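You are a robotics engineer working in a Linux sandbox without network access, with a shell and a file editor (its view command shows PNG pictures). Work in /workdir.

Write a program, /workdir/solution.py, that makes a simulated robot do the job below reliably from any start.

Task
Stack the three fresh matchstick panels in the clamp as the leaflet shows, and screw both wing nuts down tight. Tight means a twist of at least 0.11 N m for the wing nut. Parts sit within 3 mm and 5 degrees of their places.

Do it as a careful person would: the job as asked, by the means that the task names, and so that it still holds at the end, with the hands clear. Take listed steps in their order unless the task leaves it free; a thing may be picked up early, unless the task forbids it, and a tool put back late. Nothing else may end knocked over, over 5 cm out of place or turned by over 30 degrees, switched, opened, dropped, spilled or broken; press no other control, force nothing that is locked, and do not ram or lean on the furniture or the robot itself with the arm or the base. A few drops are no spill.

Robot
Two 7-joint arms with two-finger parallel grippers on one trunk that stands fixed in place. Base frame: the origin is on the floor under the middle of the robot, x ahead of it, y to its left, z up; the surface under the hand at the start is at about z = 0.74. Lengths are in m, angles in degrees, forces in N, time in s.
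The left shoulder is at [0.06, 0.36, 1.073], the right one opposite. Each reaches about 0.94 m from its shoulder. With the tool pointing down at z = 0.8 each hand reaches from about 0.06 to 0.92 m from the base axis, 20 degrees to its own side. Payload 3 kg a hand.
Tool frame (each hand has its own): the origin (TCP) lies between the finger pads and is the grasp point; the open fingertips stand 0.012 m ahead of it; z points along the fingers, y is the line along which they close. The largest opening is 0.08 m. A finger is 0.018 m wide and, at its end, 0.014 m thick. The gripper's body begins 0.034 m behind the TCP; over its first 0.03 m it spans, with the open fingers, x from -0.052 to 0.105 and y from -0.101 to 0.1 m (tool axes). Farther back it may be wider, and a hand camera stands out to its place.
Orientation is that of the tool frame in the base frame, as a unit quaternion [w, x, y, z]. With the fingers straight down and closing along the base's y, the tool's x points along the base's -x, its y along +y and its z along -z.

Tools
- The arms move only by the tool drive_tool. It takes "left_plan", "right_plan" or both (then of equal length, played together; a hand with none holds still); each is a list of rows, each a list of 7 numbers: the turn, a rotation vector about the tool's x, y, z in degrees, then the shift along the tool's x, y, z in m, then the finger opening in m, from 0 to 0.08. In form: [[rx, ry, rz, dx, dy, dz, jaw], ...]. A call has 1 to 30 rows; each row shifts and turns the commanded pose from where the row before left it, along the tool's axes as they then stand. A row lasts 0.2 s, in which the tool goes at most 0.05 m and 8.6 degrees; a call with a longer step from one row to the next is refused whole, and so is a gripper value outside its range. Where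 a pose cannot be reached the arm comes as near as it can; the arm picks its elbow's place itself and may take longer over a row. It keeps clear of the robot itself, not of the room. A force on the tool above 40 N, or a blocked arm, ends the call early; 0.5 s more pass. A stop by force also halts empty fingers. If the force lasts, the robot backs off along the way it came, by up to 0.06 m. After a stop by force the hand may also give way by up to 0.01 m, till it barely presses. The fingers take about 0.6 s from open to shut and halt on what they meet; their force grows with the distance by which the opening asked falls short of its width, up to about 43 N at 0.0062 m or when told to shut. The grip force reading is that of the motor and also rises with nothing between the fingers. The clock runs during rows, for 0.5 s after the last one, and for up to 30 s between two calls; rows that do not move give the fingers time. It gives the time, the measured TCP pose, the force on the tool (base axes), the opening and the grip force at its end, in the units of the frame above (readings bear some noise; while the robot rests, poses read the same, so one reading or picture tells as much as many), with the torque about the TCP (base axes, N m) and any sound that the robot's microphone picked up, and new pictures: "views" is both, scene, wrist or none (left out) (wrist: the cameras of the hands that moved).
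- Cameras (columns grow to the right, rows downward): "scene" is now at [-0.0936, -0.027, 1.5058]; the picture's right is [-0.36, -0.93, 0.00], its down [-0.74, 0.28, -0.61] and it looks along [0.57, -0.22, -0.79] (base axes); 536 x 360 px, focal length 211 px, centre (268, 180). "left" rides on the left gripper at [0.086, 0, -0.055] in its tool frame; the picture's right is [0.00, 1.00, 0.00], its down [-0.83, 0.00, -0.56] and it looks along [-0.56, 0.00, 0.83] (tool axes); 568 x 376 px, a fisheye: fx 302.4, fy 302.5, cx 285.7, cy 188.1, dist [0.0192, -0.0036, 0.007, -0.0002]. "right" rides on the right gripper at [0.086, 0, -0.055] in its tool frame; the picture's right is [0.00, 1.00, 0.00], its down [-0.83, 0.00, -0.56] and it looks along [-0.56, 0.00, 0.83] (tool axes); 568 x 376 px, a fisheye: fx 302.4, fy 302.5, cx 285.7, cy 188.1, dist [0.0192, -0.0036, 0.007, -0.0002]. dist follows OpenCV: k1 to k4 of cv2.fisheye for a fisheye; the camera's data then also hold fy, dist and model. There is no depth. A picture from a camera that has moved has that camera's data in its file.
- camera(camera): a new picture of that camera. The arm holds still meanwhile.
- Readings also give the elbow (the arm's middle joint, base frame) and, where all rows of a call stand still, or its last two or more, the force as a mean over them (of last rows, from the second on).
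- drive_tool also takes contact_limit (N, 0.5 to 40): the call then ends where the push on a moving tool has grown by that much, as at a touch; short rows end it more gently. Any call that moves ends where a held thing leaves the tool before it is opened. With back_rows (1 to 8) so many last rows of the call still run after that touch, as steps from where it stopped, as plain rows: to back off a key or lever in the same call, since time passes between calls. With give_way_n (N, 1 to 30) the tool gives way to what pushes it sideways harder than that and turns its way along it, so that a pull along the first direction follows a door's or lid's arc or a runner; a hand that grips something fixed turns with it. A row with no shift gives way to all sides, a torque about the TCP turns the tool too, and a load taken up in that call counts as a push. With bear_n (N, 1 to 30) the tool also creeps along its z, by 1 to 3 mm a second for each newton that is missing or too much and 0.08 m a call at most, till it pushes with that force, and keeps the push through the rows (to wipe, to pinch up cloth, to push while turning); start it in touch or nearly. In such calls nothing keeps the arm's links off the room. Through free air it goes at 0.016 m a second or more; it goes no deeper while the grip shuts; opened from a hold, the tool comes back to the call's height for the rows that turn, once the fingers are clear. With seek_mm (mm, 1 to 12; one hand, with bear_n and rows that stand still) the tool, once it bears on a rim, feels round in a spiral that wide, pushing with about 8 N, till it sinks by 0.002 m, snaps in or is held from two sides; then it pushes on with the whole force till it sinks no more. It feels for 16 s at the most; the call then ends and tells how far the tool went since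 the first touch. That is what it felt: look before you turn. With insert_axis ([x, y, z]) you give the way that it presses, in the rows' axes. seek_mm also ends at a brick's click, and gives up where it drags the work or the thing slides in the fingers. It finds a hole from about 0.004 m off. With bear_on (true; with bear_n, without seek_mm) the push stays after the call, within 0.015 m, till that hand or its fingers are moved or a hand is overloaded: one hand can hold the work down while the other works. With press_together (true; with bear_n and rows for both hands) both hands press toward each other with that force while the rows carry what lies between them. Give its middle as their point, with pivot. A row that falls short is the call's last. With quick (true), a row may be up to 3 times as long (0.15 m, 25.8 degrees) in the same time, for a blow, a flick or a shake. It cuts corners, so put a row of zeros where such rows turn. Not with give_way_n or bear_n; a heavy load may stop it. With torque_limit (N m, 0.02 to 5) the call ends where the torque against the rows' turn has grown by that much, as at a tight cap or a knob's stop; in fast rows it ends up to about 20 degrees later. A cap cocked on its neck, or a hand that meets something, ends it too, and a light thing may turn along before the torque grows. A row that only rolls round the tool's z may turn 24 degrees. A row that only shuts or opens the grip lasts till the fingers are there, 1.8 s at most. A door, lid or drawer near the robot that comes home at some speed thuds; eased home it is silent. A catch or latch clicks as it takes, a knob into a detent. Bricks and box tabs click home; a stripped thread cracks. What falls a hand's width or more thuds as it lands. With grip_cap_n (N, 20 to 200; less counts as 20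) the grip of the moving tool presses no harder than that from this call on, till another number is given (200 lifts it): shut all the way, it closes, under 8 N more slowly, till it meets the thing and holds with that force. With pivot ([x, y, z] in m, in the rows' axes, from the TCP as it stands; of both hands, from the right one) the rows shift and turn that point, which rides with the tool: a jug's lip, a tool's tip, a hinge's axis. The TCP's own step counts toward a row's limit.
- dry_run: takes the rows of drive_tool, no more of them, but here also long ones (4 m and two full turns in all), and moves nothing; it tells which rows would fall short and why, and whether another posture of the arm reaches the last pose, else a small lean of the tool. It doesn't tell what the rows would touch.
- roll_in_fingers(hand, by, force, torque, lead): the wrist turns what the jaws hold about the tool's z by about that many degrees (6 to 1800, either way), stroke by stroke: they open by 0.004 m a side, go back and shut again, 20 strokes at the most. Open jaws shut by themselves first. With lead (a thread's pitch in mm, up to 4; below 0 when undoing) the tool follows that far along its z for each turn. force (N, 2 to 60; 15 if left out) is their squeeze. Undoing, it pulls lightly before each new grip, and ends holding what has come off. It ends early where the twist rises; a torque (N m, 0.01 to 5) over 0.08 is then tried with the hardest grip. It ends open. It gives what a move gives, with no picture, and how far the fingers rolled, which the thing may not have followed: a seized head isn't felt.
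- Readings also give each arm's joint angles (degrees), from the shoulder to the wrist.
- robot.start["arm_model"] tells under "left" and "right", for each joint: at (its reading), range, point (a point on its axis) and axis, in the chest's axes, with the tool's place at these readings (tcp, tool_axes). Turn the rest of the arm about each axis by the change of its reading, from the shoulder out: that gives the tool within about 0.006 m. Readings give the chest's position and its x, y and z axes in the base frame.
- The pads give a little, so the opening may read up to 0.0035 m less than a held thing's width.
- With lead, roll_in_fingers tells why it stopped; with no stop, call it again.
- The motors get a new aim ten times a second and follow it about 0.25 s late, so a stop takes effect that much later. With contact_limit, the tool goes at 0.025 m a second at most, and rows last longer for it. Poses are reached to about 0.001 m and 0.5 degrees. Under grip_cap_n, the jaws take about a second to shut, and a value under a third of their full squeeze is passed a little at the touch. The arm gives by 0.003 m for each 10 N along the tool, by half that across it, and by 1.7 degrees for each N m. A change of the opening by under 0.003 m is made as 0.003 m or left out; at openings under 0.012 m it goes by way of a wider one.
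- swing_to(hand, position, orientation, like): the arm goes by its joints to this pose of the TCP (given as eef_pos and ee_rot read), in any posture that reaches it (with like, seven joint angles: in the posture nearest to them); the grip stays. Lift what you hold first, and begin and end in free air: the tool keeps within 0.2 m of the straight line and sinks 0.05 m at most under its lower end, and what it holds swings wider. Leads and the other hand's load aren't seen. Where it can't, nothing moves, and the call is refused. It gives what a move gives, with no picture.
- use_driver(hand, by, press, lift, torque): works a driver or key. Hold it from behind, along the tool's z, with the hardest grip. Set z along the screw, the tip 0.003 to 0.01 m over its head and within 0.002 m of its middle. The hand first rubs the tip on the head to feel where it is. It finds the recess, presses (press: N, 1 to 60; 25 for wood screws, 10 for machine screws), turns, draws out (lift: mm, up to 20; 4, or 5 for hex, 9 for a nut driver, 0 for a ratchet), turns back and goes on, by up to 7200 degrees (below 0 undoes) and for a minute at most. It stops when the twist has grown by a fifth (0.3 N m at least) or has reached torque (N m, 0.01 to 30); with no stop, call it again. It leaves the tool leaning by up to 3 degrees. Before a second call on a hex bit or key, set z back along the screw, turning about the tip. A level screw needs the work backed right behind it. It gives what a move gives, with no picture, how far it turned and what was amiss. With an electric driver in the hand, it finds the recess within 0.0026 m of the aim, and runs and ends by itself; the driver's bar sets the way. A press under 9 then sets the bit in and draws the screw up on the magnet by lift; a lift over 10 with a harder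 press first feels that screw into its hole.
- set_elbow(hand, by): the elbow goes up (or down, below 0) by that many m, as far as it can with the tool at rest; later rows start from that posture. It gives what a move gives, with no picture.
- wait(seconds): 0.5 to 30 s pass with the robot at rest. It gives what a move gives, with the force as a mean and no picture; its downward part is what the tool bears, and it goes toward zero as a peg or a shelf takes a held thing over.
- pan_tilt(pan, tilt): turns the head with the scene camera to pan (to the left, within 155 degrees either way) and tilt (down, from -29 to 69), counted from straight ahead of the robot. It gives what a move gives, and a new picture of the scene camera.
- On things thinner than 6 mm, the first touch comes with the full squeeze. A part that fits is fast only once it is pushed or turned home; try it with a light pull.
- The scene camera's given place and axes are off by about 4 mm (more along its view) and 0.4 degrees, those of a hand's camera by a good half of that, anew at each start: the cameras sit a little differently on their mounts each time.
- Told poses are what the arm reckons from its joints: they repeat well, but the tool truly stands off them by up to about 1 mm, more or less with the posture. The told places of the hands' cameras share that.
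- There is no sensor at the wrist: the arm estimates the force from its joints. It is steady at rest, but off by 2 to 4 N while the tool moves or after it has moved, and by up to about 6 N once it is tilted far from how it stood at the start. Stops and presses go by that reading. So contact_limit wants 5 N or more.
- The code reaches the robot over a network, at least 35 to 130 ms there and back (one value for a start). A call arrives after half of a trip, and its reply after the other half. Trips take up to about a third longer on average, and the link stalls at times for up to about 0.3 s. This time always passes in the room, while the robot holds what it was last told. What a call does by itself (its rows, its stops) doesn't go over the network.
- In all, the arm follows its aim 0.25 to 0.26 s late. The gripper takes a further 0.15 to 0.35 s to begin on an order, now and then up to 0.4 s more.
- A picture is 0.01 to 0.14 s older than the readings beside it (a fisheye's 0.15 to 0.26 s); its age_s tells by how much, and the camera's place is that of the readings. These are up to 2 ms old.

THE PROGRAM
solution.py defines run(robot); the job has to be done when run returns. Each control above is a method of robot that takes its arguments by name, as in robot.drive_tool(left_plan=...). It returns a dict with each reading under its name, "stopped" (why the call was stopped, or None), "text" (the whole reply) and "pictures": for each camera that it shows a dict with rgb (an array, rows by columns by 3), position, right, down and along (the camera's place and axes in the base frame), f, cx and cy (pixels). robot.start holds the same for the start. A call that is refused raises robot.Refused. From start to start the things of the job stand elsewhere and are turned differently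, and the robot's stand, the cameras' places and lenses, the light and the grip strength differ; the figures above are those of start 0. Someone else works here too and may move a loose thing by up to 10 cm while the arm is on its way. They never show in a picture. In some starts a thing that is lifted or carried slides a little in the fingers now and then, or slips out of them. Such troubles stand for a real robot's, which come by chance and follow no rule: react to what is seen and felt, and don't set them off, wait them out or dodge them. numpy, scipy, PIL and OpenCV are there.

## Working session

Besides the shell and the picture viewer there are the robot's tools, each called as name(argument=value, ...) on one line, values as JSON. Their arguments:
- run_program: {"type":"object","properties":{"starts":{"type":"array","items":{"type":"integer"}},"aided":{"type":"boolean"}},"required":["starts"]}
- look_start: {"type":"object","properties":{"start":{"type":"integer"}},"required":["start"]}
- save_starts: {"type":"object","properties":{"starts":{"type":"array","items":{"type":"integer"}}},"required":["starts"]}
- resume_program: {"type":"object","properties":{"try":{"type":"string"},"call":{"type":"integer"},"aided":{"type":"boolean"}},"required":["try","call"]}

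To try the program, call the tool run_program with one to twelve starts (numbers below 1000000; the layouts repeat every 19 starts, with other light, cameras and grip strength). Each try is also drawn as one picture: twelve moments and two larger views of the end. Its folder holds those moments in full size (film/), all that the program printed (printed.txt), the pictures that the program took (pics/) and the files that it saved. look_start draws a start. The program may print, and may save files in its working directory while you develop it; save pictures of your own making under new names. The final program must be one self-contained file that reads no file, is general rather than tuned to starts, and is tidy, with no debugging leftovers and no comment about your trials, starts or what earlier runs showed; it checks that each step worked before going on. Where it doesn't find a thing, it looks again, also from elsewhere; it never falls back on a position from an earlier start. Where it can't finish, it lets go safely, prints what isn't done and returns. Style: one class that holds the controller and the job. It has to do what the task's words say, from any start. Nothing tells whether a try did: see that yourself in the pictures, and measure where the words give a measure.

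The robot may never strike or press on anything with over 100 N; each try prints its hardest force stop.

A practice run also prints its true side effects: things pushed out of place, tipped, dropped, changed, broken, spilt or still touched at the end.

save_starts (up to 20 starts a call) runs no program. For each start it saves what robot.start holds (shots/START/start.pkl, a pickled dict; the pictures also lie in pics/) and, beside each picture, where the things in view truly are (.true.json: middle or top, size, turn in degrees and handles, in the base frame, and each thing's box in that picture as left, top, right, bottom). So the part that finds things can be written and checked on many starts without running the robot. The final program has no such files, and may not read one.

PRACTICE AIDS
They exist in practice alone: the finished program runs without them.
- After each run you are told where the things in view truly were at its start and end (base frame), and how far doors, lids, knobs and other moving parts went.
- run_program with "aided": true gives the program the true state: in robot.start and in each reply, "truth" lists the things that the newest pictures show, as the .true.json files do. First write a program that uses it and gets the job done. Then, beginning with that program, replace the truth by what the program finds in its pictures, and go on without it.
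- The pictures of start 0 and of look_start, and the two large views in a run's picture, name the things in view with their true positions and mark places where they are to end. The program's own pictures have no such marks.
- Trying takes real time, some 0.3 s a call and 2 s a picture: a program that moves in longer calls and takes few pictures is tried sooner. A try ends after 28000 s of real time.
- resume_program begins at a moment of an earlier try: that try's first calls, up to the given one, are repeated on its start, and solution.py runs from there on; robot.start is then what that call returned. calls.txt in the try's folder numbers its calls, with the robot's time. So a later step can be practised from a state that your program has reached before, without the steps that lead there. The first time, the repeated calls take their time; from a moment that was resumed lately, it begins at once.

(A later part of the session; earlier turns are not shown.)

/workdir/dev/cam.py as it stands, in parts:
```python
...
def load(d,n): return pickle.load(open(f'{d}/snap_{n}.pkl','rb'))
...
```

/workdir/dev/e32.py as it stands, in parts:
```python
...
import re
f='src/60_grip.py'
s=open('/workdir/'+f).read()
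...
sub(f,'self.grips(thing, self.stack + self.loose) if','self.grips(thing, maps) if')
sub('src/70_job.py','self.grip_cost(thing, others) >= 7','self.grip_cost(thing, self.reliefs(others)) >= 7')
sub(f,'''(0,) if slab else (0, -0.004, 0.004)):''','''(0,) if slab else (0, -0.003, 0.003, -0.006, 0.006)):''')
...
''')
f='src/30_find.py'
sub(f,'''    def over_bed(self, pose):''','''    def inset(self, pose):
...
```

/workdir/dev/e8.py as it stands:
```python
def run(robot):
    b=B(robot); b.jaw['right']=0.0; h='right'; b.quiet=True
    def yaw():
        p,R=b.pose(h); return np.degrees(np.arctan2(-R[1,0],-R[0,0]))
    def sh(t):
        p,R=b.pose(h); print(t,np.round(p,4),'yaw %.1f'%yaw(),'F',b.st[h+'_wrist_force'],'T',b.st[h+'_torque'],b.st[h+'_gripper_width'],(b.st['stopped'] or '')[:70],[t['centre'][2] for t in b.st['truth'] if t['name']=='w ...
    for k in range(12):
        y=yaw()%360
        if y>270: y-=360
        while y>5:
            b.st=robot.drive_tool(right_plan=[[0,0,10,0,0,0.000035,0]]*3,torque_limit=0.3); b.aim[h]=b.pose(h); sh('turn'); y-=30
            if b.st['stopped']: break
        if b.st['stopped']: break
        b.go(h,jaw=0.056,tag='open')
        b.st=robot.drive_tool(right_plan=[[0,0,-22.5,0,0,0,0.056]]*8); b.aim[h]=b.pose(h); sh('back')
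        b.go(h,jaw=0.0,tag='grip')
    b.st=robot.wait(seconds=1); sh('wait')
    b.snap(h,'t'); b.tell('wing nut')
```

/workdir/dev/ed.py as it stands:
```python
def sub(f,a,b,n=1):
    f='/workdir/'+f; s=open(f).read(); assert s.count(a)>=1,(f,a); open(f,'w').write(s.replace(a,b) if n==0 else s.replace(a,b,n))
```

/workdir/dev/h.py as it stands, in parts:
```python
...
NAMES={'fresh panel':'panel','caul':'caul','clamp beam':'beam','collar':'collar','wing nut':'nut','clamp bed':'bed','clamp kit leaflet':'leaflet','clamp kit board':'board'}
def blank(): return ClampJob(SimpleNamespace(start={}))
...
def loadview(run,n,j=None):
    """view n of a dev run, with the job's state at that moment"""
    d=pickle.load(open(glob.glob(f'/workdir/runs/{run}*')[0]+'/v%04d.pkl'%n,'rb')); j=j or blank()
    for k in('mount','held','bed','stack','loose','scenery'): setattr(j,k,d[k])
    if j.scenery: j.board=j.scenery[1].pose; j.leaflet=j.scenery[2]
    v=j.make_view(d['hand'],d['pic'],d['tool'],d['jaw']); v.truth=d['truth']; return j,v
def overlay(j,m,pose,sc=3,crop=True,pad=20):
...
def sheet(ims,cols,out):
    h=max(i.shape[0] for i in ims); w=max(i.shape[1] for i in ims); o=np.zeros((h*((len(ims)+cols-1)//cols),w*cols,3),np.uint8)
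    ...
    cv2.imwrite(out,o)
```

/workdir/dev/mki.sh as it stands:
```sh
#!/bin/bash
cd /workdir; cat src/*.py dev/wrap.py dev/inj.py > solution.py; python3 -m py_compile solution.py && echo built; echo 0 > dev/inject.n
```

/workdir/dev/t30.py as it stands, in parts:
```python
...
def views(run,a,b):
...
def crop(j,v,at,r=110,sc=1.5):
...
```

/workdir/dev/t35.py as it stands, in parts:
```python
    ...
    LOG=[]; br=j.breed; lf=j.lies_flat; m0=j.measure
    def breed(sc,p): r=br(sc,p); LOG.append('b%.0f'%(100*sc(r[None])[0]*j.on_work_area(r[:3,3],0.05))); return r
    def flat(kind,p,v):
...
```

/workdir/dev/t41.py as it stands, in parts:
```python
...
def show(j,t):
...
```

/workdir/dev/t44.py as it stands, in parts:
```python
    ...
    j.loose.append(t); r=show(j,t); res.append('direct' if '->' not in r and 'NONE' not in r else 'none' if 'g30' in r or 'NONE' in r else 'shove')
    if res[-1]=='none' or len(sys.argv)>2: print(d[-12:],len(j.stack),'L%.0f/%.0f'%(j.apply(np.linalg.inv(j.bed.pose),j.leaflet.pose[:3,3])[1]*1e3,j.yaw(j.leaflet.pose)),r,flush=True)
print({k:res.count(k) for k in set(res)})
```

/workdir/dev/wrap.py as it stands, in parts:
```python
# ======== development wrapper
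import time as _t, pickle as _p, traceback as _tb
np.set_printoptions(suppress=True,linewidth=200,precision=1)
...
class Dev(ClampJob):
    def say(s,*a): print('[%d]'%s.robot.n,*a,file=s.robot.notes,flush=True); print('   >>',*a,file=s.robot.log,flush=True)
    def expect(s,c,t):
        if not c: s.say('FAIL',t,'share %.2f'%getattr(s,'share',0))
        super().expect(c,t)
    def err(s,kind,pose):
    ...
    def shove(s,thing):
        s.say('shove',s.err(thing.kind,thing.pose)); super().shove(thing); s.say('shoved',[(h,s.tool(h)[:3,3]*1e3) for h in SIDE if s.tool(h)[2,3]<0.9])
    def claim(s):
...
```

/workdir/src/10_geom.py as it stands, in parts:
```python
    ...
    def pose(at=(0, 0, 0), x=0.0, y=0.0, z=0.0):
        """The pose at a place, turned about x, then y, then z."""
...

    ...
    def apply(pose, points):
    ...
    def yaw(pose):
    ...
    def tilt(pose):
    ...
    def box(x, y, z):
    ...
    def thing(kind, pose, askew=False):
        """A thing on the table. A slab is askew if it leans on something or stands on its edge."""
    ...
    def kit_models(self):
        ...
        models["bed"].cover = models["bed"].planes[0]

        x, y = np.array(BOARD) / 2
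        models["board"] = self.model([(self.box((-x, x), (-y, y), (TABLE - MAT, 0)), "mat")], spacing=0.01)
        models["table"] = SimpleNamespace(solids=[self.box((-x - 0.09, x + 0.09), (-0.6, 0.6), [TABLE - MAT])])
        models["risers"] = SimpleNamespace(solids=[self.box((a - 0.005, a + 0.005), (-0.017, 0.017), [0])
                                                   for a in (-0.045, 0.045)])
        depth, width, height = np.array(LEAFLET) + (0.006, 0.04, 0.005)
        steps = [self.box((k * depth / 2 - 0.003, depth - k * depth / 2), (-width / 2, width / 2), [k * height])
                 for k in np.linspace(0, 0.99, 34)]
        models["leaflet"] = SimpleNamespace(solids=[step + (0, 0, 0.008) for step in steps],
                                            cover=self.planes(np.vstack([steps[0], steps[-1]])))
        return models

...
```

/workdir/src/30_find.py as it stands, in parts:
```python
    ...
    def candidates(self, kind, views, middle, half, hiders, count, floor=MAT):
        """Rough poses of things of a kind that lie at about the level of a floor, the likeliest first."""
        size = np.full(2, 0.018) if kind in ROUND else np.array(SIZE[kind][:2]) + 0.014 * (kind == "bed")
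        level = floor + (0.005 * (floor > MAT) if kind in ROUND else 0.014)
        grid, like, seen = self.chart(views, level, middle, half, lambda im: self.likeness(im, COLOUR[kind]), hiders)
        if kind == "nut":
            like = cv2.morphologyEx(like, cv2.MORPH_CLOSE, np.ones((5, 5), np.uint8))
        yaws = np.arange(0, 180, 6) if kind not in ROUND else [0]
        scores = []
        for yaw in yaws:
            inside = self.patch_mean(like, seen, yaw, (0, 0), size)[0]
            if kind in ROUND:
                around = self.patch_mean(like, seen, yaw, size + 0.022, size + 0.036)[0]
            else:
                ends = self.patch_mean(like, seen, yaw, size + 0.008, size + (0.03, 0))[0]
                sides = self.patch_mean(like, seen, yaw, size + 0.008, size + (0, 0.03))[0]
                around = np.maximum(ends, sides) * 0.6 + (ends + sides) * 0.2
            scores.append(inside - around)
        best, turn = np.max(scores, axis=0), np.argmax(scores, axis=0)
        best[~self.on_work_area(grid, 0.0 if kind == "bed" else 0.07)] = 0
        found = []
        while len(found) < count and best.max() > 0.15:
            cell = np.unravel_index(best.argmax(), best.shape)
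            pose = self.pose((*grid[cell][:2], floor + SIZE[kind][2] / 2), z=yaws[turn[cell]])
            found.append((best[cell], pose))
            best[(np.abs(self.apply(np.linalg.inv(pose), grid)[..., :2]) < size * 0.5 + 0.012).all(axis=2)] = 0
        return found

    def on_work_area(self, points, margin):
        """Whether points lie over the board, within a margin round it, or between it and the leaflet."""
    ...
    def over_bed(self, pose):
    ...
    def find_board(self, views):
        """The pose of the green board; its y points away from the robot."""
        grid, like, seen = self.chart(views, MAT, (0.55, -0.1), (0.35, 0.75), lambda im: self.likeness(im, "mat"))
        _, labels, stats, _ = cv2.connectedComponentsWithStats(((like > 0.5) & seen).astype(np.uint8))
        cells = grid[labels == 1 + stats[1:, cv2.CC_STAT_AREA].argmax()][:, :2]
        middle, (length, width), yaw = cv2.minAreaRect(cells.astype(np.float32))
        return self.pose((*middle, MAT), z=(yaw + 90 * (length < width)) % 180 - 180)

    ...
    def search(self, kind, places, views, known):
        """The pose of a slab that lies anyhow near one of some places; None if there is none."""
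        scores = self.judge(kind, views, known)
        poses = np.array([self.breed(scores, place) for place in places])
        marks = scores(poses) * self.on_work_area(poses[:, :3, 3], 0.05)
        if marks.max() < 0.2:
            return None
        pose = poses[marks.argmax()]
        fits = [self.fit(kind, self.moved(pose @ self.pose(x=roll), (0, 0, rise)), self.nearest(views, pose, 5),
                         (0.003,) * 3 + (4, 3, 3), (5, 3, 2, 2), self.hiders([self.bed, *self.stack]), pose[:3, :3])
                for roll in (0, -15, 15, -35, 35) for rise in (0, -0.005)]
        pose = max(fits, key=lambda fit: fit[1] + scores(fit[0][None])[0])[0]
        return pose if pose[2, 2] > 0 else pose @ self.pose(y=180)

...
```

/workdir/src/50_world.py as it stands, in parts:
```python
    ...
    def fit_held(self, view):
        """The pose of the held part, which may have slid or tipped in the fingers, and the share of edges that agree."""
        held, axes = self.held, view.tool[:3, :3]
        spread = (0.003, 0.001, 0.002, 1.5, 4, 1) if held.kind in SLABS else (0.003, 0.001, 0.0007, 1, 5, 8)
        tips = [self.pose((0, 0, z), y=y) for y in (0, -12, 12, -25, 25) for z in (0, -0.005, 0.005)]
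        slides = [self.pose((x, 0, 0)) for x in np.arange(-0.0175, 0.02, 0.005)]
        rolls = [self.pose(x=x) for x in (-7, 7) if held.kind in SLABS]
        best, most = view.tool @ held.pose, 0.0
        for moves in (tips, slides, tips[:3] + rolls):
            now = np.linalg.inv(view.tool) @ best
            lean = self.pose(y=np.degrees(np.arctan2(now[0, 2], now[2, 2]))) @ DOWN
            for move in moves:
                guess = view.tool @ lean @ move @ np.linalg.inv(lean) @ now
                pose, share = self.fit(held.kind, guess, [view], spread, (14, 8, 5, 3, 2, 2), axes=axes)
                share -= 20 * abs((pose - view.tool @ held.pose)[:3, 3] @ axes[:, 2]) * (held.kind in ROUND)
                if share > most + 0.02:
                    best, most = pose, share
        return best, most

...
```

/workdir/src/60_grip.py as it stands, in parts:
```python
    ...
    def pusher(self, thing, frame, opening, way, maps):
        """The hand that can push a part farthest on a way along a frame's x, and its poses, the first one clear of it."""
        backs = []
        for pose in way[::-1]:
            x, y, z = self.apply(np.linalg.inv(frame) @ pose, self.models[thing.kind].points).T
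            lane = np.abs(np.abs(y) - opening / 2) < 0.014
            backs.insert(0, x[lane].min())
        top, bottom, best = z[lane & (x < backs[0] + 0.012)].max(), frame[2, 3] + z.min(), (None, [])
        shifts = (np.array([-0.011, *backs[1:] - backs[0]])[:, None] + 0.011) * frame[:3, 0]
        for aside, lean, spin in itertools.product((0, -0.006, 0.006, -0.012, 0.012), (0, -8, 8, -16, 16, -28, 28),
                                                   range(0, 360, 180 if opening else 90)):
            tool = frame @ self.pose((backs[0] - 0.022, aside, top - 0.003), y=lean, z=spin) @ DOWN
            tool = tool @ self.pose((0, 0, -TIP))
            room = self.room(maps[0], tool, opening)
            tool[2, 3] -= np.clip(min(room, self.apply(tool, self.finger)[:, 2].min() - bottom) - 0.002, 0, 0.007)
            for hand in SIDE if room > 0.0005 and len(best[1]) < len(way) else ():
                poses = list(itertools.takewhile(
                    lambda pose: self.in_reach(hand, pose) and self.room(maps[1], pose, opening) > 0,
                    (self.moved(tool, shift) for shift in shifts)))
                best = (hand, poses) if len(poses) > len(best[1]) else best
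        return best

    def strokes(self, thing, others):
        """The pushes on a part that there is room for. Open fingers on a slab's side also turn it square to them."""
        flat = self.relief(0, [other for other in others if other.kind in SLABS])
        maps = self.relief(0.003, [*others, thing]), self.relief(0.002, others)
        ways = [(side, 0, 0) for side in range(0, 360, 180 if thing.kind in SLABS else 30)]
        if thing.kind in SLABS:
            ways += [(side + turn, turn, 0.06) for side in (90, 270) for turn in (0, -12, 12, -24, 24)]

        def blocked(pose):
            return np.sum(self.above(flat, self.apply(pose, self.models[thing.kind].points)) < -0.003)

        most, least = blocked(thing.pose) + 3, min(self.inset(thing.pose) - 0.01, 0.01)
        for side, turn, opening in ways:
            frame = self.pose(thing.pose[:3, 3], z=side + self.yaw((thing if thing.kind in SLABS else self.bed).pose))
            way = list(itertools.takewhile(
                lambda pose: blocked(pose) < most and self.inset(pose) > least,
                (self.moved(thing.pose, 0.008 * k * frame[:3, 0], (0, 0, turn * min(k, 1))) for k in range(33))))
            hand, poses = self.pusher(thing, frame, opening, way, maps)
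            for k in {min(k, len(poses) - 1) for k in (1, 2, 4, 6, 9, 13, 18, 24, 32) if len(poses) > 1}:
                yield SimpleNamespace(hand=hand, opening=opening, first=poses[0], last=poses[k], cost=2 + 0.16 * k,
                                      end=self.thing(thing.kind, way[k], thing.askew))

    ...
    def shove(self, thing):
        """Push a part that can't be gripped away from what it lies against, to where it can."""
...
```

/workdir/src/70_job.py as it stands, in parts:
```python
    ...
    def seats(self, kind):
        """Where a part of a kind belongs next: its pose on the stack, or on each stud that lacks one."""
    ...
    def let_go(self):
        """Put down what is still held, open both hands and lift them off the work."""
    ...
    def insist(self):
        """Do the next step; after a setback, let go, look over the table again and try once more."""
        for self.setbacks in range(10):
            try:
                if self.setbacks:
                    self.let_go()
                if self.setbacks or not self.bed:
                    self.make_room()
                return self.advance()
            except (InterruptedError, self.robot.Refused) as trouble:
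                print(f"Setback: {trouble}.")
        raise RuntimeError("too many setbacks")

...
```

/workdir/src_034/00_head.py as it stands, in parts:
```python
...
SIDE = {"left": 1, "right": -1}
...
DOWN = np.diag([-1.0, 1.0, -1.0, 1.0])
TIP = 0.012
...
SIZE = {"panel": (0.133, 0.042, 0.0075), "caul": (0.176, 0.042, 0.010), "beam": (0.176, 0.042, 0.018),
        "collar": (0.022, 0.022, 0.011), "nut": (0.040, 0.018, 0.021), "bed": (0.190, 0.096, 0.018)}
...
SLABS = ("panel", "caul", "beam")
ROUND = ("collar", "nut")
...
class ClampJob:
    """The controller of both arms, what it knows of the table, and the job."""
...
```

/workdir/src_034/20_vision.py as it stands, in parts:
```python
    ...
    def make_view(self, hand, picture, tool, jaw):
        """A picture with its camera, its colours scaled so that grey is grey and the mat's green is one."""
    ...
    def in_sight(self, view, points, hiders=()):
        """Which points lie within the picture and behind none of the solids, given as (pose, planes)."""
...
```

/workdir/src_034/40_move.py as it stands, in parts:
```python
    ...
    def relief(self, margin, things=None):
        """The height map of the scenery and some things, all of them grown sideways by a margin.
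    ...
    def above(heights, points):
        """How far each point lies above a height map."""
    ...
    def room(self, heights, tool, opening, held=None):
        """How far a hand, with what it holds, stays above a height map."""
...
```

```bash
cd /workdir/dev && python3 - <<'EOF'
s=open('t44.py').read()
s=s.replace("    if res[-1]=='none' or","    if res[-1]=='none': pickle.dump(({k:v for k,v in j.__dict__.items() if k in('board','leaflet','bed','scenery','loose','stack')}),open('/tmp/none%d.pkl'%res.count('none'),'wb'))\n    if res[-1]=='none' or")
open('t44.py','w').write(s)
EOF
OMP_NUM_THREADS=1 timeout 500 python3 t44.py 60 >/dev/null; cat > t45.py <<'EOF'
from t41 import *
for k in map(int,sys.argv[1:]):
    j=blank(); j.setbacks=1; j.__dict__.update(pickle.load(open('/tmp/none%d.pkl'%k,'rb'))); t=j.loose[-1]; B=np.linalg.inv(j.bed.pose); others=j.stack+j.loose[:-1]
    print(show(j,t),[np.round((B@o.pose)[:2,3]*1e3).astype(int).tolist() for o in others if o.kind in ROUND and (B@o.pose)[1,3]>0])
    M=j.relief(0.002,others); f=j.finger; P=np.vstack([j.body,f,f*(1,-1,1)])
    for side in (0,180):
      fr=j.pose(t.pose[:3,3],z=j.yaw(t.pose)+side)
      for spin in (90,270):
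        out=[]
        for lean in (0,-8,8,-16,16,-28,28):
            for s in np.arange(0,0.12,0.008):
                tool=fr@j.pose((-SIZE[t.kind][0]/2-0.022+s,0,-SIZE[t.kind][2]/2+0.002+0.009*abs(np.sin(np.radians(lean)))),y=lean,z=spin)@DOWN@j.pose((0,0,-TIP))
                a=j.above(M,j.apply(tool,P))
                if a.min()<0: break
            i=a.argmin(); w=j.apply(B@tool,P[i]); out.append('%d:%.0f %s>%s'%(lean,s*1e3,np.round(P[i]*1e3).astype(int).tolist(),np.round(w[:2]*1e3).astype(int).tolist()) if a.min()<0 else '%d:free'%lean)
        print(' ',side,spin,' '.join(out).replace(', ',','))
EOF
OMP_NUM_THREADS=1 python3 t45.py 1 2 4 8
```

```text
panel(3 91 y-8) -> l0(18 89 y-8) g30 n7 1s [[26, 87], [-337, 54], [-127, 98]]
  0 90 0:8 [100,-15,-52]>[-76,1] -8:0 [114,-15,-47]>[-87,-19] 8:8 [114,-15,-47]>[-77,-4] -16:0 [114,-15,-47]>[-87,-24] 16:16 [114,-8,-47]>[-75,7] -28:0 [105,-15,-52]>[-87,-20] 28:0 [-94,-6,-201]>[-54,284]
  0 270 0:0 [114,-15,-47]>[-84,218] -8:0 [114,-15,-47]>[-83,225] 8:88 [9,11,12]>[14,98] -16:0 [114,-15,-47]>[-83,230] 16:24 [-54,18,-48]>[-53,29] -28:0 [114,-8,-78]>[-73,245] 28:0 [-48,26,-104]>[-73,4]
  180 90 0:0 [114,-8,-47]>[98,193] -8:0 [114,-15,-47]>[92,201] 8:0 [-54,-18,-43]>[64,21] -16:0 [114,-8,-47]>[100,204] 16:0 [-54,-6,-69]>[74,6] -28:0 [114,-15,-88]>[95,227] 28:0 [-54,-6,-48]>[74,4]
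  180 270 0:0 [81,2,-47]>[77,-2] -8:0 [76,8,-52]>[71,-4] 8:0 [92,2,-47]>[77,-3] -16:0 [64,6,-74]>[73,-4] 16:0 [98,6,-47]>[73,3] -28:0 [34,37,-39]>[47,31] 28:0 [-94,-6,-201]>[121,259]
panel(19 107 y4) -> r0(11 106 y4) g30 n16 2s []
  0 90 0:0 [98,6,-47]>[-69,3] -8:0 [98,6,-47]>[-69,-4] 8:0 [114,15,-47]>[-77,-5] -16:0 [92,6,-47]>[-69,-4] 16:0 [-92,-25,-152]>[-55,236] -28:0 [81,6,-47]>[-69,1] 28:0 [-94,-6,-189]>[-76,278]
  0 270 0:0 [114,15,-47]>[-63,215] -8:0 [114,15,-47]>[-63,223] 8:48 [114,15,-47]>[-14,210] -16:0 [114,15,-47]>[-64,227] 16:0 [-54,18,-53]>[-47,32] -28:0 [114,4,-78]>[-76,243] 28:0 [-54,14,-43]>[-51,28]
  180 90 0:0 [114,15,-47]>[114,228] -8:0 [114,15,-47]>[113,235] 8:0 [114,15,-47]>[114,219] -16:0 [114,15,-47]>[113,240] 16:0 [114,15,-47]>[115,207] -28:0 [114,15,-88]>[111,262] 28:16 [-48,-26,-118]>[73,7]
  180 270 0:24 [114,15,-47]>[76,-3] -8:24 [105,15,-47]>[76,-1] 8:0 [-95,0,-152]>[99,230] -16:16 [114,15,-47]>[85,-14] 16:0 [-93,-18,-152]>[116,248] -28:0 [114,15,-47]>[101,-16] 28:0 [-93,18,-152]>[77,270]
panel(-23 93 y7) -> l0(-7 95 y7) g30 n19 2s [[103, 78]]
  0 90 0:8 [85,-15,-52]>[-77,0] -8:8 [76,-15,-47]>[-78,2] 8:8 [100,-15,-52]>[-77,-4] -16:8 [76,-15,-47]>[-77,-4] 16:8 [105,-15,-52]>[-78,3] -28:0 [34,-56,-47]>[-48,31] 28:0 [-94,-9,-250]>[-128,287]
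  0 270 0:88 [114,15,-47]>[-23,208] -8:24 [114,15,-47]>[-87,207] 8:40 [-54,14,-43]>[-50,28] -16:0 [114,15,-47]>[-112,209] 16:8 [-54,18,-85]>[-75,7] -28:0 [94,9,-250]>[-128,287] 28:0 [-54,14,-43]>[-88,11]
  180 90 0:0 [114,4,-47]>[54,218] -8:0 [114,15,-47]>[64,226] 8:0 [114,15,-47]>[66,210] -16:0 [114,15,-47]>[64,231] 16:8 [-54,-18,-48]>[47,33] -28:0 [114,11,-83]>[58,249] 28:0 [-48,-13,-118]>[65,0]
  180 270 0:0 [98,6,-47]>[71,6] -8:0 [103,2,-47]>[76,-6] 8:0 [114,0,-47]>[78,0] -16:0 [98,6,-47]>[72,-6] 16:0 [-93,-18,-152]>[66,239] -28:0 [92,2,-47]>[76,-5] 28:0 [-93,-18,-164]>[62,270]
caul(3 99 y2) -> l0(11 99 y2) g30 n13 2s [[35, 107]]
  0 90 0:16 [90,-15,-52]>[-73,5] -8:16 [90,-15,-52]>[-72,-3] 8:16 [100,-15,-52]>[-73,5] -16:16 [76,-15,-47]>[-73,6] 16:16 [114,-15,-47]>[-72,2] -28:0 [48,-26,-100]>[-78,0] 28:0 [-94,-6,-201]>[-109,277]
  0 270 0:0 [114,15,-47]>[-97,208] -8:0 [114,-8,-47]>[-120,215] 8:free -16:0 [114,15,-47]>[-98,220] 16:40 [-54,14,-43]>[-51,29] -28:0 [114,-15,-88]>[-129,241] 28:0 [-48,26,-104]>[-78,-2]
  180 90 0:0 [114,4,-47]>[111,217] -8:0 [114,-15,-47]>[92,224] 8:48 [3,-16,5]>[48,102] -16:0 [114,15,-47]>[122,230] 16:48 [-54,-18,-59]>[49,29] -28:0 [114,-15,-88]>[91,250] 28:0 [-48,-51,-118]>[65,-2]
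  180 270 0:24 [105,15,-47]>[78,-3] -8:24 [95,15,-47]>[78,-1] 8:24 [114,15,-47]>[78,-3] -16:24 [90,15,-47]>[78,-1] 16:0 [-95,0,-152]>[107,240] -28:0 [48,39,-107]>[78,3] 28:0 [-94,-6,-189]>[111,281]
```

```bash
cd /workdir/dev && python3 - <<'EOF'
from ed import sub
f='src/10_geom.py'
sub(f,'''self.box((k * depth / 2 - 0.003, depth - k * depth / 2)''','''self.box((k * depth / 2 + 0.001, depth - k * depth / 2)''')
f='src/60_grip.py'
sub(f,'''        flat = self.relief(0, [other for other in others if other.kind in SLABS])
        maps = self.relief(0.003, [*others, thing]), self.relief(0.002, others)
''','''        firm = [other for other in others if other.kind in SLABS or self.over_bed(other.pose)]
        flat, maps = self.relief(0, firm), (self.relief(0.002, [*others, thing]), self.relief(0.002, firm))
''')
sub(f,'''        """The pushes on a part that there is room for. Open fingers on a slab's side also turn it square to them."""''',
'''        """The pushes on a part that there is room for; small parts on the way are pushed along.

        Open fingers on a slab's side also turn it square to them.
        """''')
sub(f,'''(0, -8, 8, -16, 16, -28, 28),
''','''(0, 6, -6, 12, -12, 20, -20, 30),
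''')
EOF
OMP_NUM_THREADS=1 timeout 550 python3 t44.py 60
```

```text
/031_start2/ 4 L187/-8 panel(3 91 y-8) -> l0(18 89 y-8) g30 n7 1s
no place /031_start9/ [ 0.49 -0.17  0.77]
no place /031_start9/ [ 0.49 -0.17  0.77]
032_start15/ 1 L172/4 caul(-50 91 y-2) -> l0(-34 91 y-2) g30 n18 3s
/031_start2/ 4 L187/-8 panel(21 86 y1) -> l0(37 86 y1) g30 n7 2s
{'none': 3, 'shove': 36, 'direct': 19}
```

```bash
cd /workdir/dev && OMP_NUM_THREADS=1 timeout 250 python3 t41.py; python3 - <<'EOF'
from t30 import *
j,V=views('034_start8',518,548); print(len(V),[ (t['name'],t['centre'],t['tilt'],t['yaw']) for v in V for t in v.truth if 'beam' in t['name']][:1], j.board[:3,3])
at=(0.261,-0.082,0.751); print([int(j.in_sight(v,np.array([at]))[0]) for v in V])
sheet([crop(j,v,at,110,1.2) for v in V if j.in_sight(v,np.array([at]))[0]][:4],4,'a.png')
EOF
```

```text
034_start0 283 leaflet [ 18.77 196.93] panel(-24 102 y16) g6
034_start0 715 leaflet [ 22.45 198.43] panel(10 115 y16) -> r0(-90 85 y16) g7 n7 0s
034_start0 545 leaflet [ 21.02 198.43] caul(13 79 y-0) -> l0(45 78 y-0) g11 n6 1s
034_start0 506 leaflet [ 21.02 198.43] nut(-29 -127 y-64) g26
034_start2 553 leaflet [-36.22 187.64] caul(16 104 y-15) -> r0(0 109 y-15) g30 n18 2s
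034_start2 633 leaflet [-36.22 187.64] caul(41 90 y-19) -> r60(40 82 y-7) g30 n3 1s
034_start5 198 leaflet [-42.34 209.41] caul(-67 170 y3) NONE
11 [('clamp beam', [0.261, -0.082, 0.751], 171, -139.0)] [ 0.47 -0.07  0.75]
[1, 0, 1, 0, 0, 1, 1, 0, 1, 1, 1]
```

View /workdir/dev/a.png

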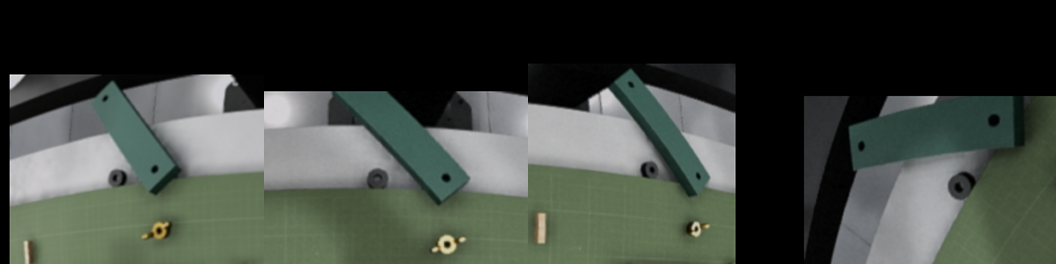

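```bash
cd /workdir/dev && python3 - <<'EOF'
from ed import sub
sub('src/30_find.py','self.on_work_area(poses[:, :3, 3], 0.05)','self.on_work_area(poses[:, :3, 3], 0.08)')
sub('src/30_find.py','0.0 if kind == "bed" else 0.07','0.0 if kind == "bed" else 0.08')
sub('dev/t35.py','r[:3,3],0.05)','r[:3,3],0.08)')
EOF
OMP_NUM_THREADS=1 timeout 500 python3 t35.py 034_start8:518:548 034_start8:548:575 034_start5:124:152 034_start2:347:376
```

```text
034_start8:518:548 10 bea* 1/0 t8/171, nut 1/0, nut 1/0, col 1/0, col 1/0 | B72 b85 b84 b-11 b-11 b-10 b84 b84 b84 b85 b85 Fn32 Fn38 Fc62 Fc56 Fc45 Fc42 27s
034_start8:548:575 10 bea* 2/0 t8/171, nut 1/0, nut 1/0, col 1/0, col 1/0 | B71 b84 b9 b-10 b-10 b-9 b85 b84 b84 b85 b84 Fn31 Fc61 Fc50 Fc62 Fc64 27s
034_start5:124:152 10 bea 0/0, cau 1/0, cau 0/0, pan 0/-0, pan 1/-0, nut 1/0, nut 1/0, col 1/0, col 0/0 | B48 C77 C42 P85 P83 Fn37 Fn46 Fn33 Fn37 Fc39 Fc52 Fc58 Fc58 26s
034_start2:347:376 10 bea 0/0, cau 0/0, pan 0/-0, pan* 14/-15 t5/115, nut 1/0, nut 0/0, col 3/0, col 1/0 | B77 C66 P89 b42 b42 b42 b38 b40 b2 b42 b23 b42 b43 b8 Fn32 Fc51 Fc47 Fc66 Fc46 Fc39B 35s
```

```bash
cd /workdir/dev && grep -E "^\[(59|70|12[0-9]|13[0-9])\]" ../runs/034_start0/notes.txt | cut -c1-260; cat > t46.py <<'EOF'
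from t30 import *
j,V=views('034_start0',66,70); print([v.n for v in V]); j2,V2=views('034_start0',60,68)
H=j.relief(0.002,j.stack); h=j2.held
for v in V:
    p,s=j.fit_held(v); h=j.held; h.pose=np.linalg.inv(v.tool)@p; print(v.n,s,h.pose[:3,3]*1e3,j.tilt(DOWN@h.pose))
    seat=j.seats('panel')[0]; tool=seat@np.linalg.inv(h.pose); f=j.finger+(0,(h.width+0.011)/2,0); P=np.vstack([j.body,f,f*(1,-1,1)]); a=j.above(H,j.apply(tool,P)); print(a.min(),P[a.argmin()],j.apply(np.linalg.inv(j.bed.pose)@tool,P[a.argmin()]))
for off in (0.022,0.012,0.009,0.006,0.003,0,-0.01):
  out=[]
  for lean in (-6,-3,0,3,6):
    tool=seat@j.pose((off*-1,0,0.0097),y=lean)@DOWN
    for s in (0,):
        out.append('%.1f'%(1e3*j.room(H,tool,0.053)))
  print(off,out)
EOF
OMP_NUM_THREADS=1 python3 t46.py
```

```text
[59] grip l cost 0.5 w42 open64 pitch0 lean0 twist-17 z775.5
[70]  held [-0.1 -0.4 -0.3] [-1  0  0] 0.62 e[-0.2 -0.7 -0.2] held [-0.5 -0.9 -3. ] [ 1 -4  1] 0.49 e[-0.3 -1.9 -3.5] bed [ 0.4 -0.   0. ] -0.19 0.83
[70] FAIL the panel sits badly in the fingers share 0.83
[121] put down nut (404 -89 762) y30.1 t0 err [-7.3 11.7  2.5] y3.1 truetilt 125
[127] examined l panel (523 65 766) y-89.8 t0 err [-0.8  0.1 -0.2] y0.2 truetilt 0 score 0.88
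[128] grip l cost 0.5 w42 open64 pitch0 lean0 twist-13 z775.5
[139]  held [-0.4 -0.9 -1.1] [ 0 -1  0] 0.52 e[ 0.1 -0.5 -0.4] held [ 0.5  0.6 -0.1] [0 0 0] 0.65 e[-0.2 -0.2 -1.3] bed [-0.3  0.4  0. ] 0.11 0.84
[68, 70]
68 0.6165450742513257 [-5.86 -0.5   9.6 ] 1.2448762229747299
0.0004812341459775604 [-0.01  0.04  0.01] [0.   0.04 0.  ]
70 0.48576253793732194 [-6.11 -1.36  6.07] 3.954896021232123
-0.016228296408821175 [ 0.08  0.   -0.05] [-0.08 -0.    0.07]
0.022 ['-9.3', '-7.9', '-6.6', '-5.3', '-4.1']
0.012 ['-10.3', '-8.4', '-6.6', '-4.8', '-3.2']
0.009 ['-10.3', '-8.4', '-6.6', '-4.8', '-5.2']
0.006 ['-10.3', '-8.4', '1.4', '-3.8', '-10.3']
0.003 ['-6.0', '-2.1', '-1.3', '-14.0', '-10.3']
0 ['-6.0', '-22.0', '-17.9', '-14.0', '-14.8']
-0.01 ['-31.8', '-27.4', '-23.0', '-29.9', '-32.9']
```

```bash
cd /workdir/dev && cat > t47.py <<'EOF'
from t30 import *
# all candidate fits of held slabs, against the truth
out=[]
D=sorted(glob.glob('/workdir/runs/03[12]_start*'))+['/workdir/runs/033_start3','/workdir/runs/034_start0']
for d in D[int(sys.argv[1])::2]:
    for f in sorted(glob.glob(d+'/v*.pkl')):
        dd=pickle.load(open(f,'rb')); h=dd['held']
        if h is None or h.kind not in SLABS or dd['tool'][2,3]<0.88: continue
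        T=[t for t in dd['truth'] if NAMES.get(t['name'])==h.kind and t['centre'][2]>0.85]
        if not T: continue
        if not out: j=blank()
        j.mount,j.held=dd['mount'],h; v=j.make_view(dd['hand'],dd['pic'],dd['tool'],dd['jaw']); L=[]; f0=ClampJob.fit
        def fit(*a,**k): r=f0(j,*a,**k); L.append(r); return r
        j.fit=fit; p,s=j.fit_held(v); out.append(dict(d=d[-11:],n=f[-8:-4],kind=h.kind,prior=v.tool@h.pose,tool=v.tool,T=T[0],L=L,p=p,s=s))
pickle.dump(out,open('/tmp/held%s.pkl'%sys.argv[1],'wb'))
EOF
(OMP_NUM_THREADS=1 python3 t47.py 0 & OMP_NUM_THREADS=1 python3 t47.py 1; wait); cat > t48.py <<'EOF'
from h import *
R=sum([pickle.load(open('/tmp/held%d.pkl'%k,'rb')) for k in (0,1)],[]); j=blank(); print(len(R))
for r in R:
    e=lambda p:np.r_[(p[:3,3]-r['T']['centre'])@r['tool'][:3,:3]*1e3,j.tilt(p)-min(r['T']['tilt'],180-r['T']['tilt'])]
    a,b,c=e(r['prior']),e(r['L'][0][0]),e(r['p'])
    if max(np.abs(c[:3]).max(),np.abs(b[:3]).max())>2 or abs(c[3])>2.5: print(r['d'],r['n'],r['kind'],'tt',r['T']['tilt'],'prior',a.round(1),'first',b.round(1),'%.2f'%r['L'][0][1],'best',c.round(1),'%.2f'%r['s'])
EOF
python3 t48.py
```

```text
209
/034_start0 0070 panel tt 0 prior [ 0.2 -0.9 -0.4  0.8] first [-0.3 -1.9 -3.5  4.2] 0.47 best [-0.3 -1.9 -3.5  4.2] 0.47
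/034_start0 0231 panel tt 0 prior [-0.2  0.3  0.2  0.3] first [-0.1 -1.3 -3.1  3.3] 0.70 best [ 0.2 -0.4 -0.2  1.2] 0.80
/034_start0 0353 panel tt 0 prior [ 0.9 -0.6 -1.   0.5] first [ 0.4 -1.8 -3.4  3.7] 0.70 best [ 0.4 -1.8 -3.4  3.7] 0.70
/034_start0 0360 panel tt 6 prior [-0.1 -2.  -3.2 -2.4] first [-2.2 -0.3 -0.6  0. ] 0.55 best [ 1.6 -0.4  0.2  0.8] 0.62
/034_start0 0362 panel tt 6 prior [ 2.2  0.1 -0.2  0.7] first [ 2.  -0.2 -0.8  0.4] 0.56 best [ 0.6 -0.7 -2.9  2.9] 0.70
/031_start2 0047 panel tt 1 prior [ 2.5  0.7  0.1 -0.2] first [ 3.   2.3 -1.   0.3] 0.64 best [ 3.   2.3 -1.   0.3] 0.64
/031_start2 0049 panel tt 0 prior [2.5 2.3 0.  0.9] first [ 2.2  2.8 -0.6  0.9] 0.61 best [ 1.9  2.9 -0.2  1.4] 0.64
/031_start2 0101 panel tt 0 prior [2.4 0.7 0.4 0.4] first [ 2.2  2.2 -0.8  2.1] 0.77 best [ 2.2  2.2 -0.8  2.1] 0.77
/031_start2 0103 panel tt 0 prior [ 2.2  2.  -1.3  1.5] first [ 2.6  1.8 -0.5  0.3] 0.81 best [ 2.6  1.8 -0.5  0.3] 0.81
/031_start2 0160 panel tt 0 prior [2.  1.  0.7 0.2] first [ 2.3  2.4 -0.3  0.9] 0.78 best [ 2.3  2.4 -0.3  0.9] 0.78
/031_start2 0162 panel tt 1 prior [ 2.6  2.  -0.9  0.5] first [ 2.8  2.3 -0.9  0.2] 0.77 best [ 2.8  2.3 -0.9  0.2] 0.77
/033_start3 0070 panel tt 0 prior [ 0.4  2.  -0.6  0.1] first [ 0.5  1.8 -0.4  0.3] 0.52 best [-1.   1.2  0.8  3.4] 0.56
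```

```bash
cd /workdir/dev && cat > t49.py <<'EOF'
from t30 import *
ims=[]
for r,n in (('034_start0',70),('034_start0',353),('033_start3',70)):
    j,v=loadview(r,n); h=j.held; ax=v.tool[:3,:3]
    for spread,reach in (((0.003,0.001,0.002,1.5,4,1),(14,8,5,3,2,2)),((0.001,0.001,0.0007,1,1,1),(4,3,2,2))):
        p,s=j.fit(h.kind,v.tool@h.pose,[v],spread,reach,axes=ax); print(r,n,'%.2f'%s,((p-v.tool@h.pose)[:3,3]@ax*1e3),j.tilt(p))
        ims.append(overlay(j,j.dbg[0][0],p,400,pad=12))
sheet(ims,6,'a.png')
EOF
python3 t49.py
```

```text
034_start0 70 0.47 [-0.52 -0.95 -3.03] 4.168279005795451
034_start0 70 0.53 [-0.18  0.14 -0.13] 0.6076426907496407
034_start0 353 0.70 [-0.48 -1.27 -2.44] 3.697210766556984
034_start0 353 0.74 [-0.52 -0.34  0.48] 0.41224290434586935
033_start3 70 0.52 [ 0.04 -0.22  0.21] 0.2733683116949705
033_start3 70 0.50 [ 0.05 -0.23  0.18] 0.20603459460790668
```

View /workdir/dev/a.png

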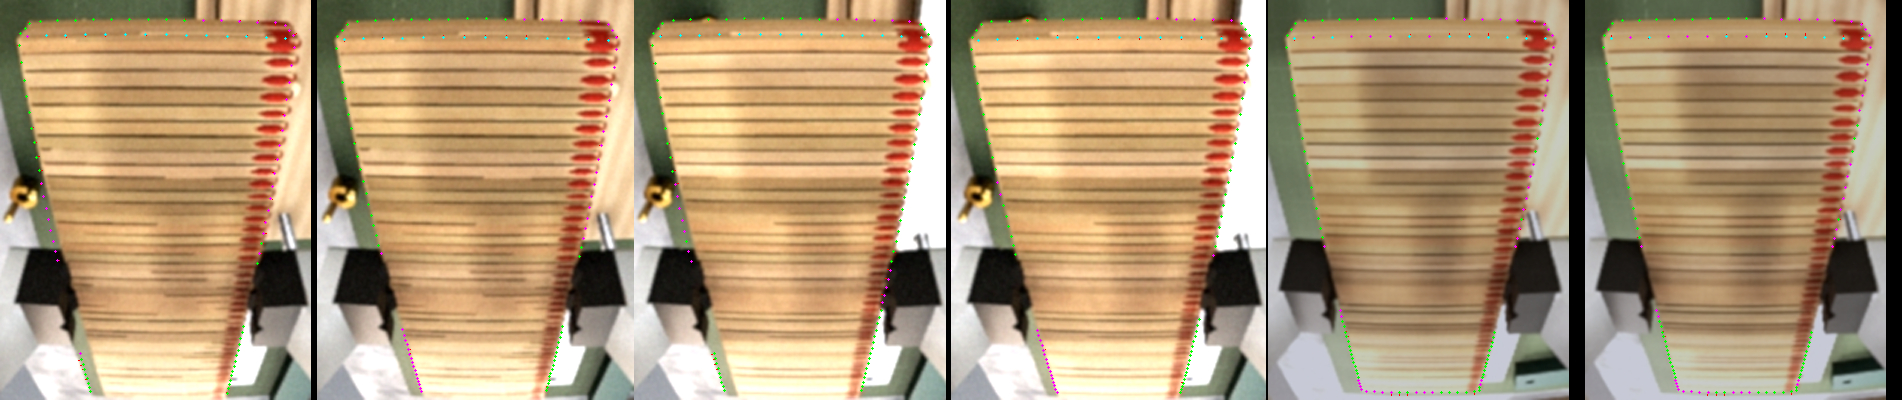

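```bash
cd /workdir/dev && python3 - <<'EOF'
from ed import sub
sub('src/50_world.py','''        best, most = view.tool @ held.pose, 0.0
        for moves''','''        best, most = self.fit(held.kind, view.tool @ held.pose, [view], spread, (4, 3, 2, 2), axes=axes)
        lead = 0.07 * (held.kind in SLABS)
        for moves''')
sub('src/50_world.py','''                if share > most + 0.02:
                    best, most = pose, share
''','''                if share > most + max(lead, 0.02):
                    best, most, lead = pose, share, 0
''')
EOF
cp /tmp/held0.pkl /tmp/heldo0.pkl; cp /tmp/held1.pkl /tmp/heldo1.pkl
(OMP_NUM_THREADS=1 python3 t47.py 0 & OMP_NUM_THREADS=1 python3 t47.py 1; wait); cat > t48.py <<'EOF'
from h import *
R,O=(sum([pickle.load(open('/tmp/held%s%d.pkl'%(x,k),'rb')) for k in (0,1)],[]) for x in ('','o')); j=blank(); E=[]
for r,o in zip(R,O):
    e=lambda p:np.r_[(p[:3,3]-r['T']['centre'])@r['tool'][:3,:3]*1e3,j.tilt(p)-min(r['T']['tilt'],180-r['T']['tilt'])]
    a,b,c=e(r['prior']),e(o['p']),e(r['p']); E.append((b,c))
    if np.abs(b-c).max()>1.3: print(r['d'],r['n'],r['kind'],'tt',r['T']['tilt'],'prior',a.round(1),'old',b.round(1),'%.2f'%o['s'],'new',c.round(1),'%.2f'%r['s'])
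print(np.sqrt((np.array(E)**2).mean(0)))
EOF
python3 t48.py
```

```text
/034_start0 0070 panel tt 0 prior [ 0.2 -0.9 -0.4  0.8] old [-0.3 -1.9 -3.5  4.2] 0.47 new [ 0.1 -0.8 -0.6  0.6] 0.52
/034_start0 0353 panel tt 0 prior [ 0.9 -0.6 -1.   0.5] old [ 0.4 -1.8 -3.4  3.7] 0.70 new [ 0.3 -0.9 -0.2  0.3] 0.75
/033_start3 0070 panel tt 0 prior [ 0.4  2.  -0.6  0.1] old [-1.   1.2  0.8  3.4] 0.56 new [ 0.4  1.8 -0.3  0.2] 0.52
[[0.9  0.77 0.8  0.75]
 [0.89 0.76 0.74 0.58]]
```

```bash
cd /workdir/dev && python3 - <<'EOF'
from ed import sub
f='src/60_grip.py'
sub(f,'''        shifts = (np.array([-0.011, *backs[1:] - backs[0]])[:, None] + 0.011) * frame[:3, 0]
''','''        shifts = np.outer([0] + [back - backs[0] + 0.011 for back in backs[1:]], frame[:3, 0])
''')
f='src/70_job.py'
sub(f,'range(10):','range(12):')
sub(f,'except (InterruptedError, self.robot.Refused) as trouble:','except (InterruptedError, ValueError, self.robot.Refused) as trouble:')
f='src/30_find.py'
sub(f,'''        cells = grid[labels''','''        self.expect(len(stats) > 1, "the board wasn't seen")
        cells = grid[labels''')
f='dev/wrap.py'
sub(f,'''        s.say('shove',s.err(thing.kind,thing.pose)); super().shove(thing); s.say('shoved',[(h,s.tool(h)[:3,3]*1e3) for h in SIDE if s.tool(h)[2,3]<0.9])''',
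'''        B=np.linalg.inv(s.bed.pose); d=lambda p:'(%.0f %.0f y%.0f)'%(*(B@p)[:2,3]*1e3,(s.yaw(B@p)+90)%180-90); a=d(thing.pose); n=s.robot.n
        try: super().shove(thing)
        finally: s.say('shove',thing.kind,a,'->',d(thing.pose),s.robot.n-n,'calls')''')
sub(f,'''    def expect(s,c,t):''','''    def let_go(s):
        if _sys.exc_info()[0] is None and getattr(s,'tb',None): print(s.tb); s.tb=None
        super().let_go()
    def make_room(s):
        try: super().make_room()
        except ValueError: s.tb=_tb.format_exc(); raise
    def advance(s):
        try: super().advance()
        except ValueError: s.tb=_tb.format_exc(); raise
    def expect(s,c,t):''')
sub(f,'import time as _t,','import sys as _sys, time as _t,')
EOF
echo '{"legs":[0,0,1,2,2,3,4],"stages":[[0,2,4,5,6,8,9],[0,1,3,5,7,8,9]]}' > inject.json; ./mki.sh; cat > sn.sh <<'EOF'
#!/bin/bash
# the notes on drops and recovery, compact
for d in "$@"; do echo "## $d $(tail -n 2 $d/printed.txt | tr '\n' ' ' | cut -c1-150)"; grep -E "DROP|LANDED|FAIL|shove|claimed|put down|level False|short" $d/notes.txt | sed -E 's/ at bed frame//; s/ err \[[^]]*\] y[-0-9.]+//; s/ share [0-9.]+//; s/ +/ /g; s/truetilt/tt/; s/sink short/ss/; s/put down ([a-z]+) \([^)]*\) y[-0-9.]+ t0/pd \1/; s/LANDED [a-z]+/L/; s/\.[0-9]//g; s/, /,/g' | tr -d "'" | grep -v "L \[\]" | awk '{k=$0; sub(/^\[[0-9]+\] /,"",k); if(k!=p) printf "%s; ", ($2=="DROP"?"\n"$0:k); p=k}'; echo; done
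EOF
```

```text
built
```

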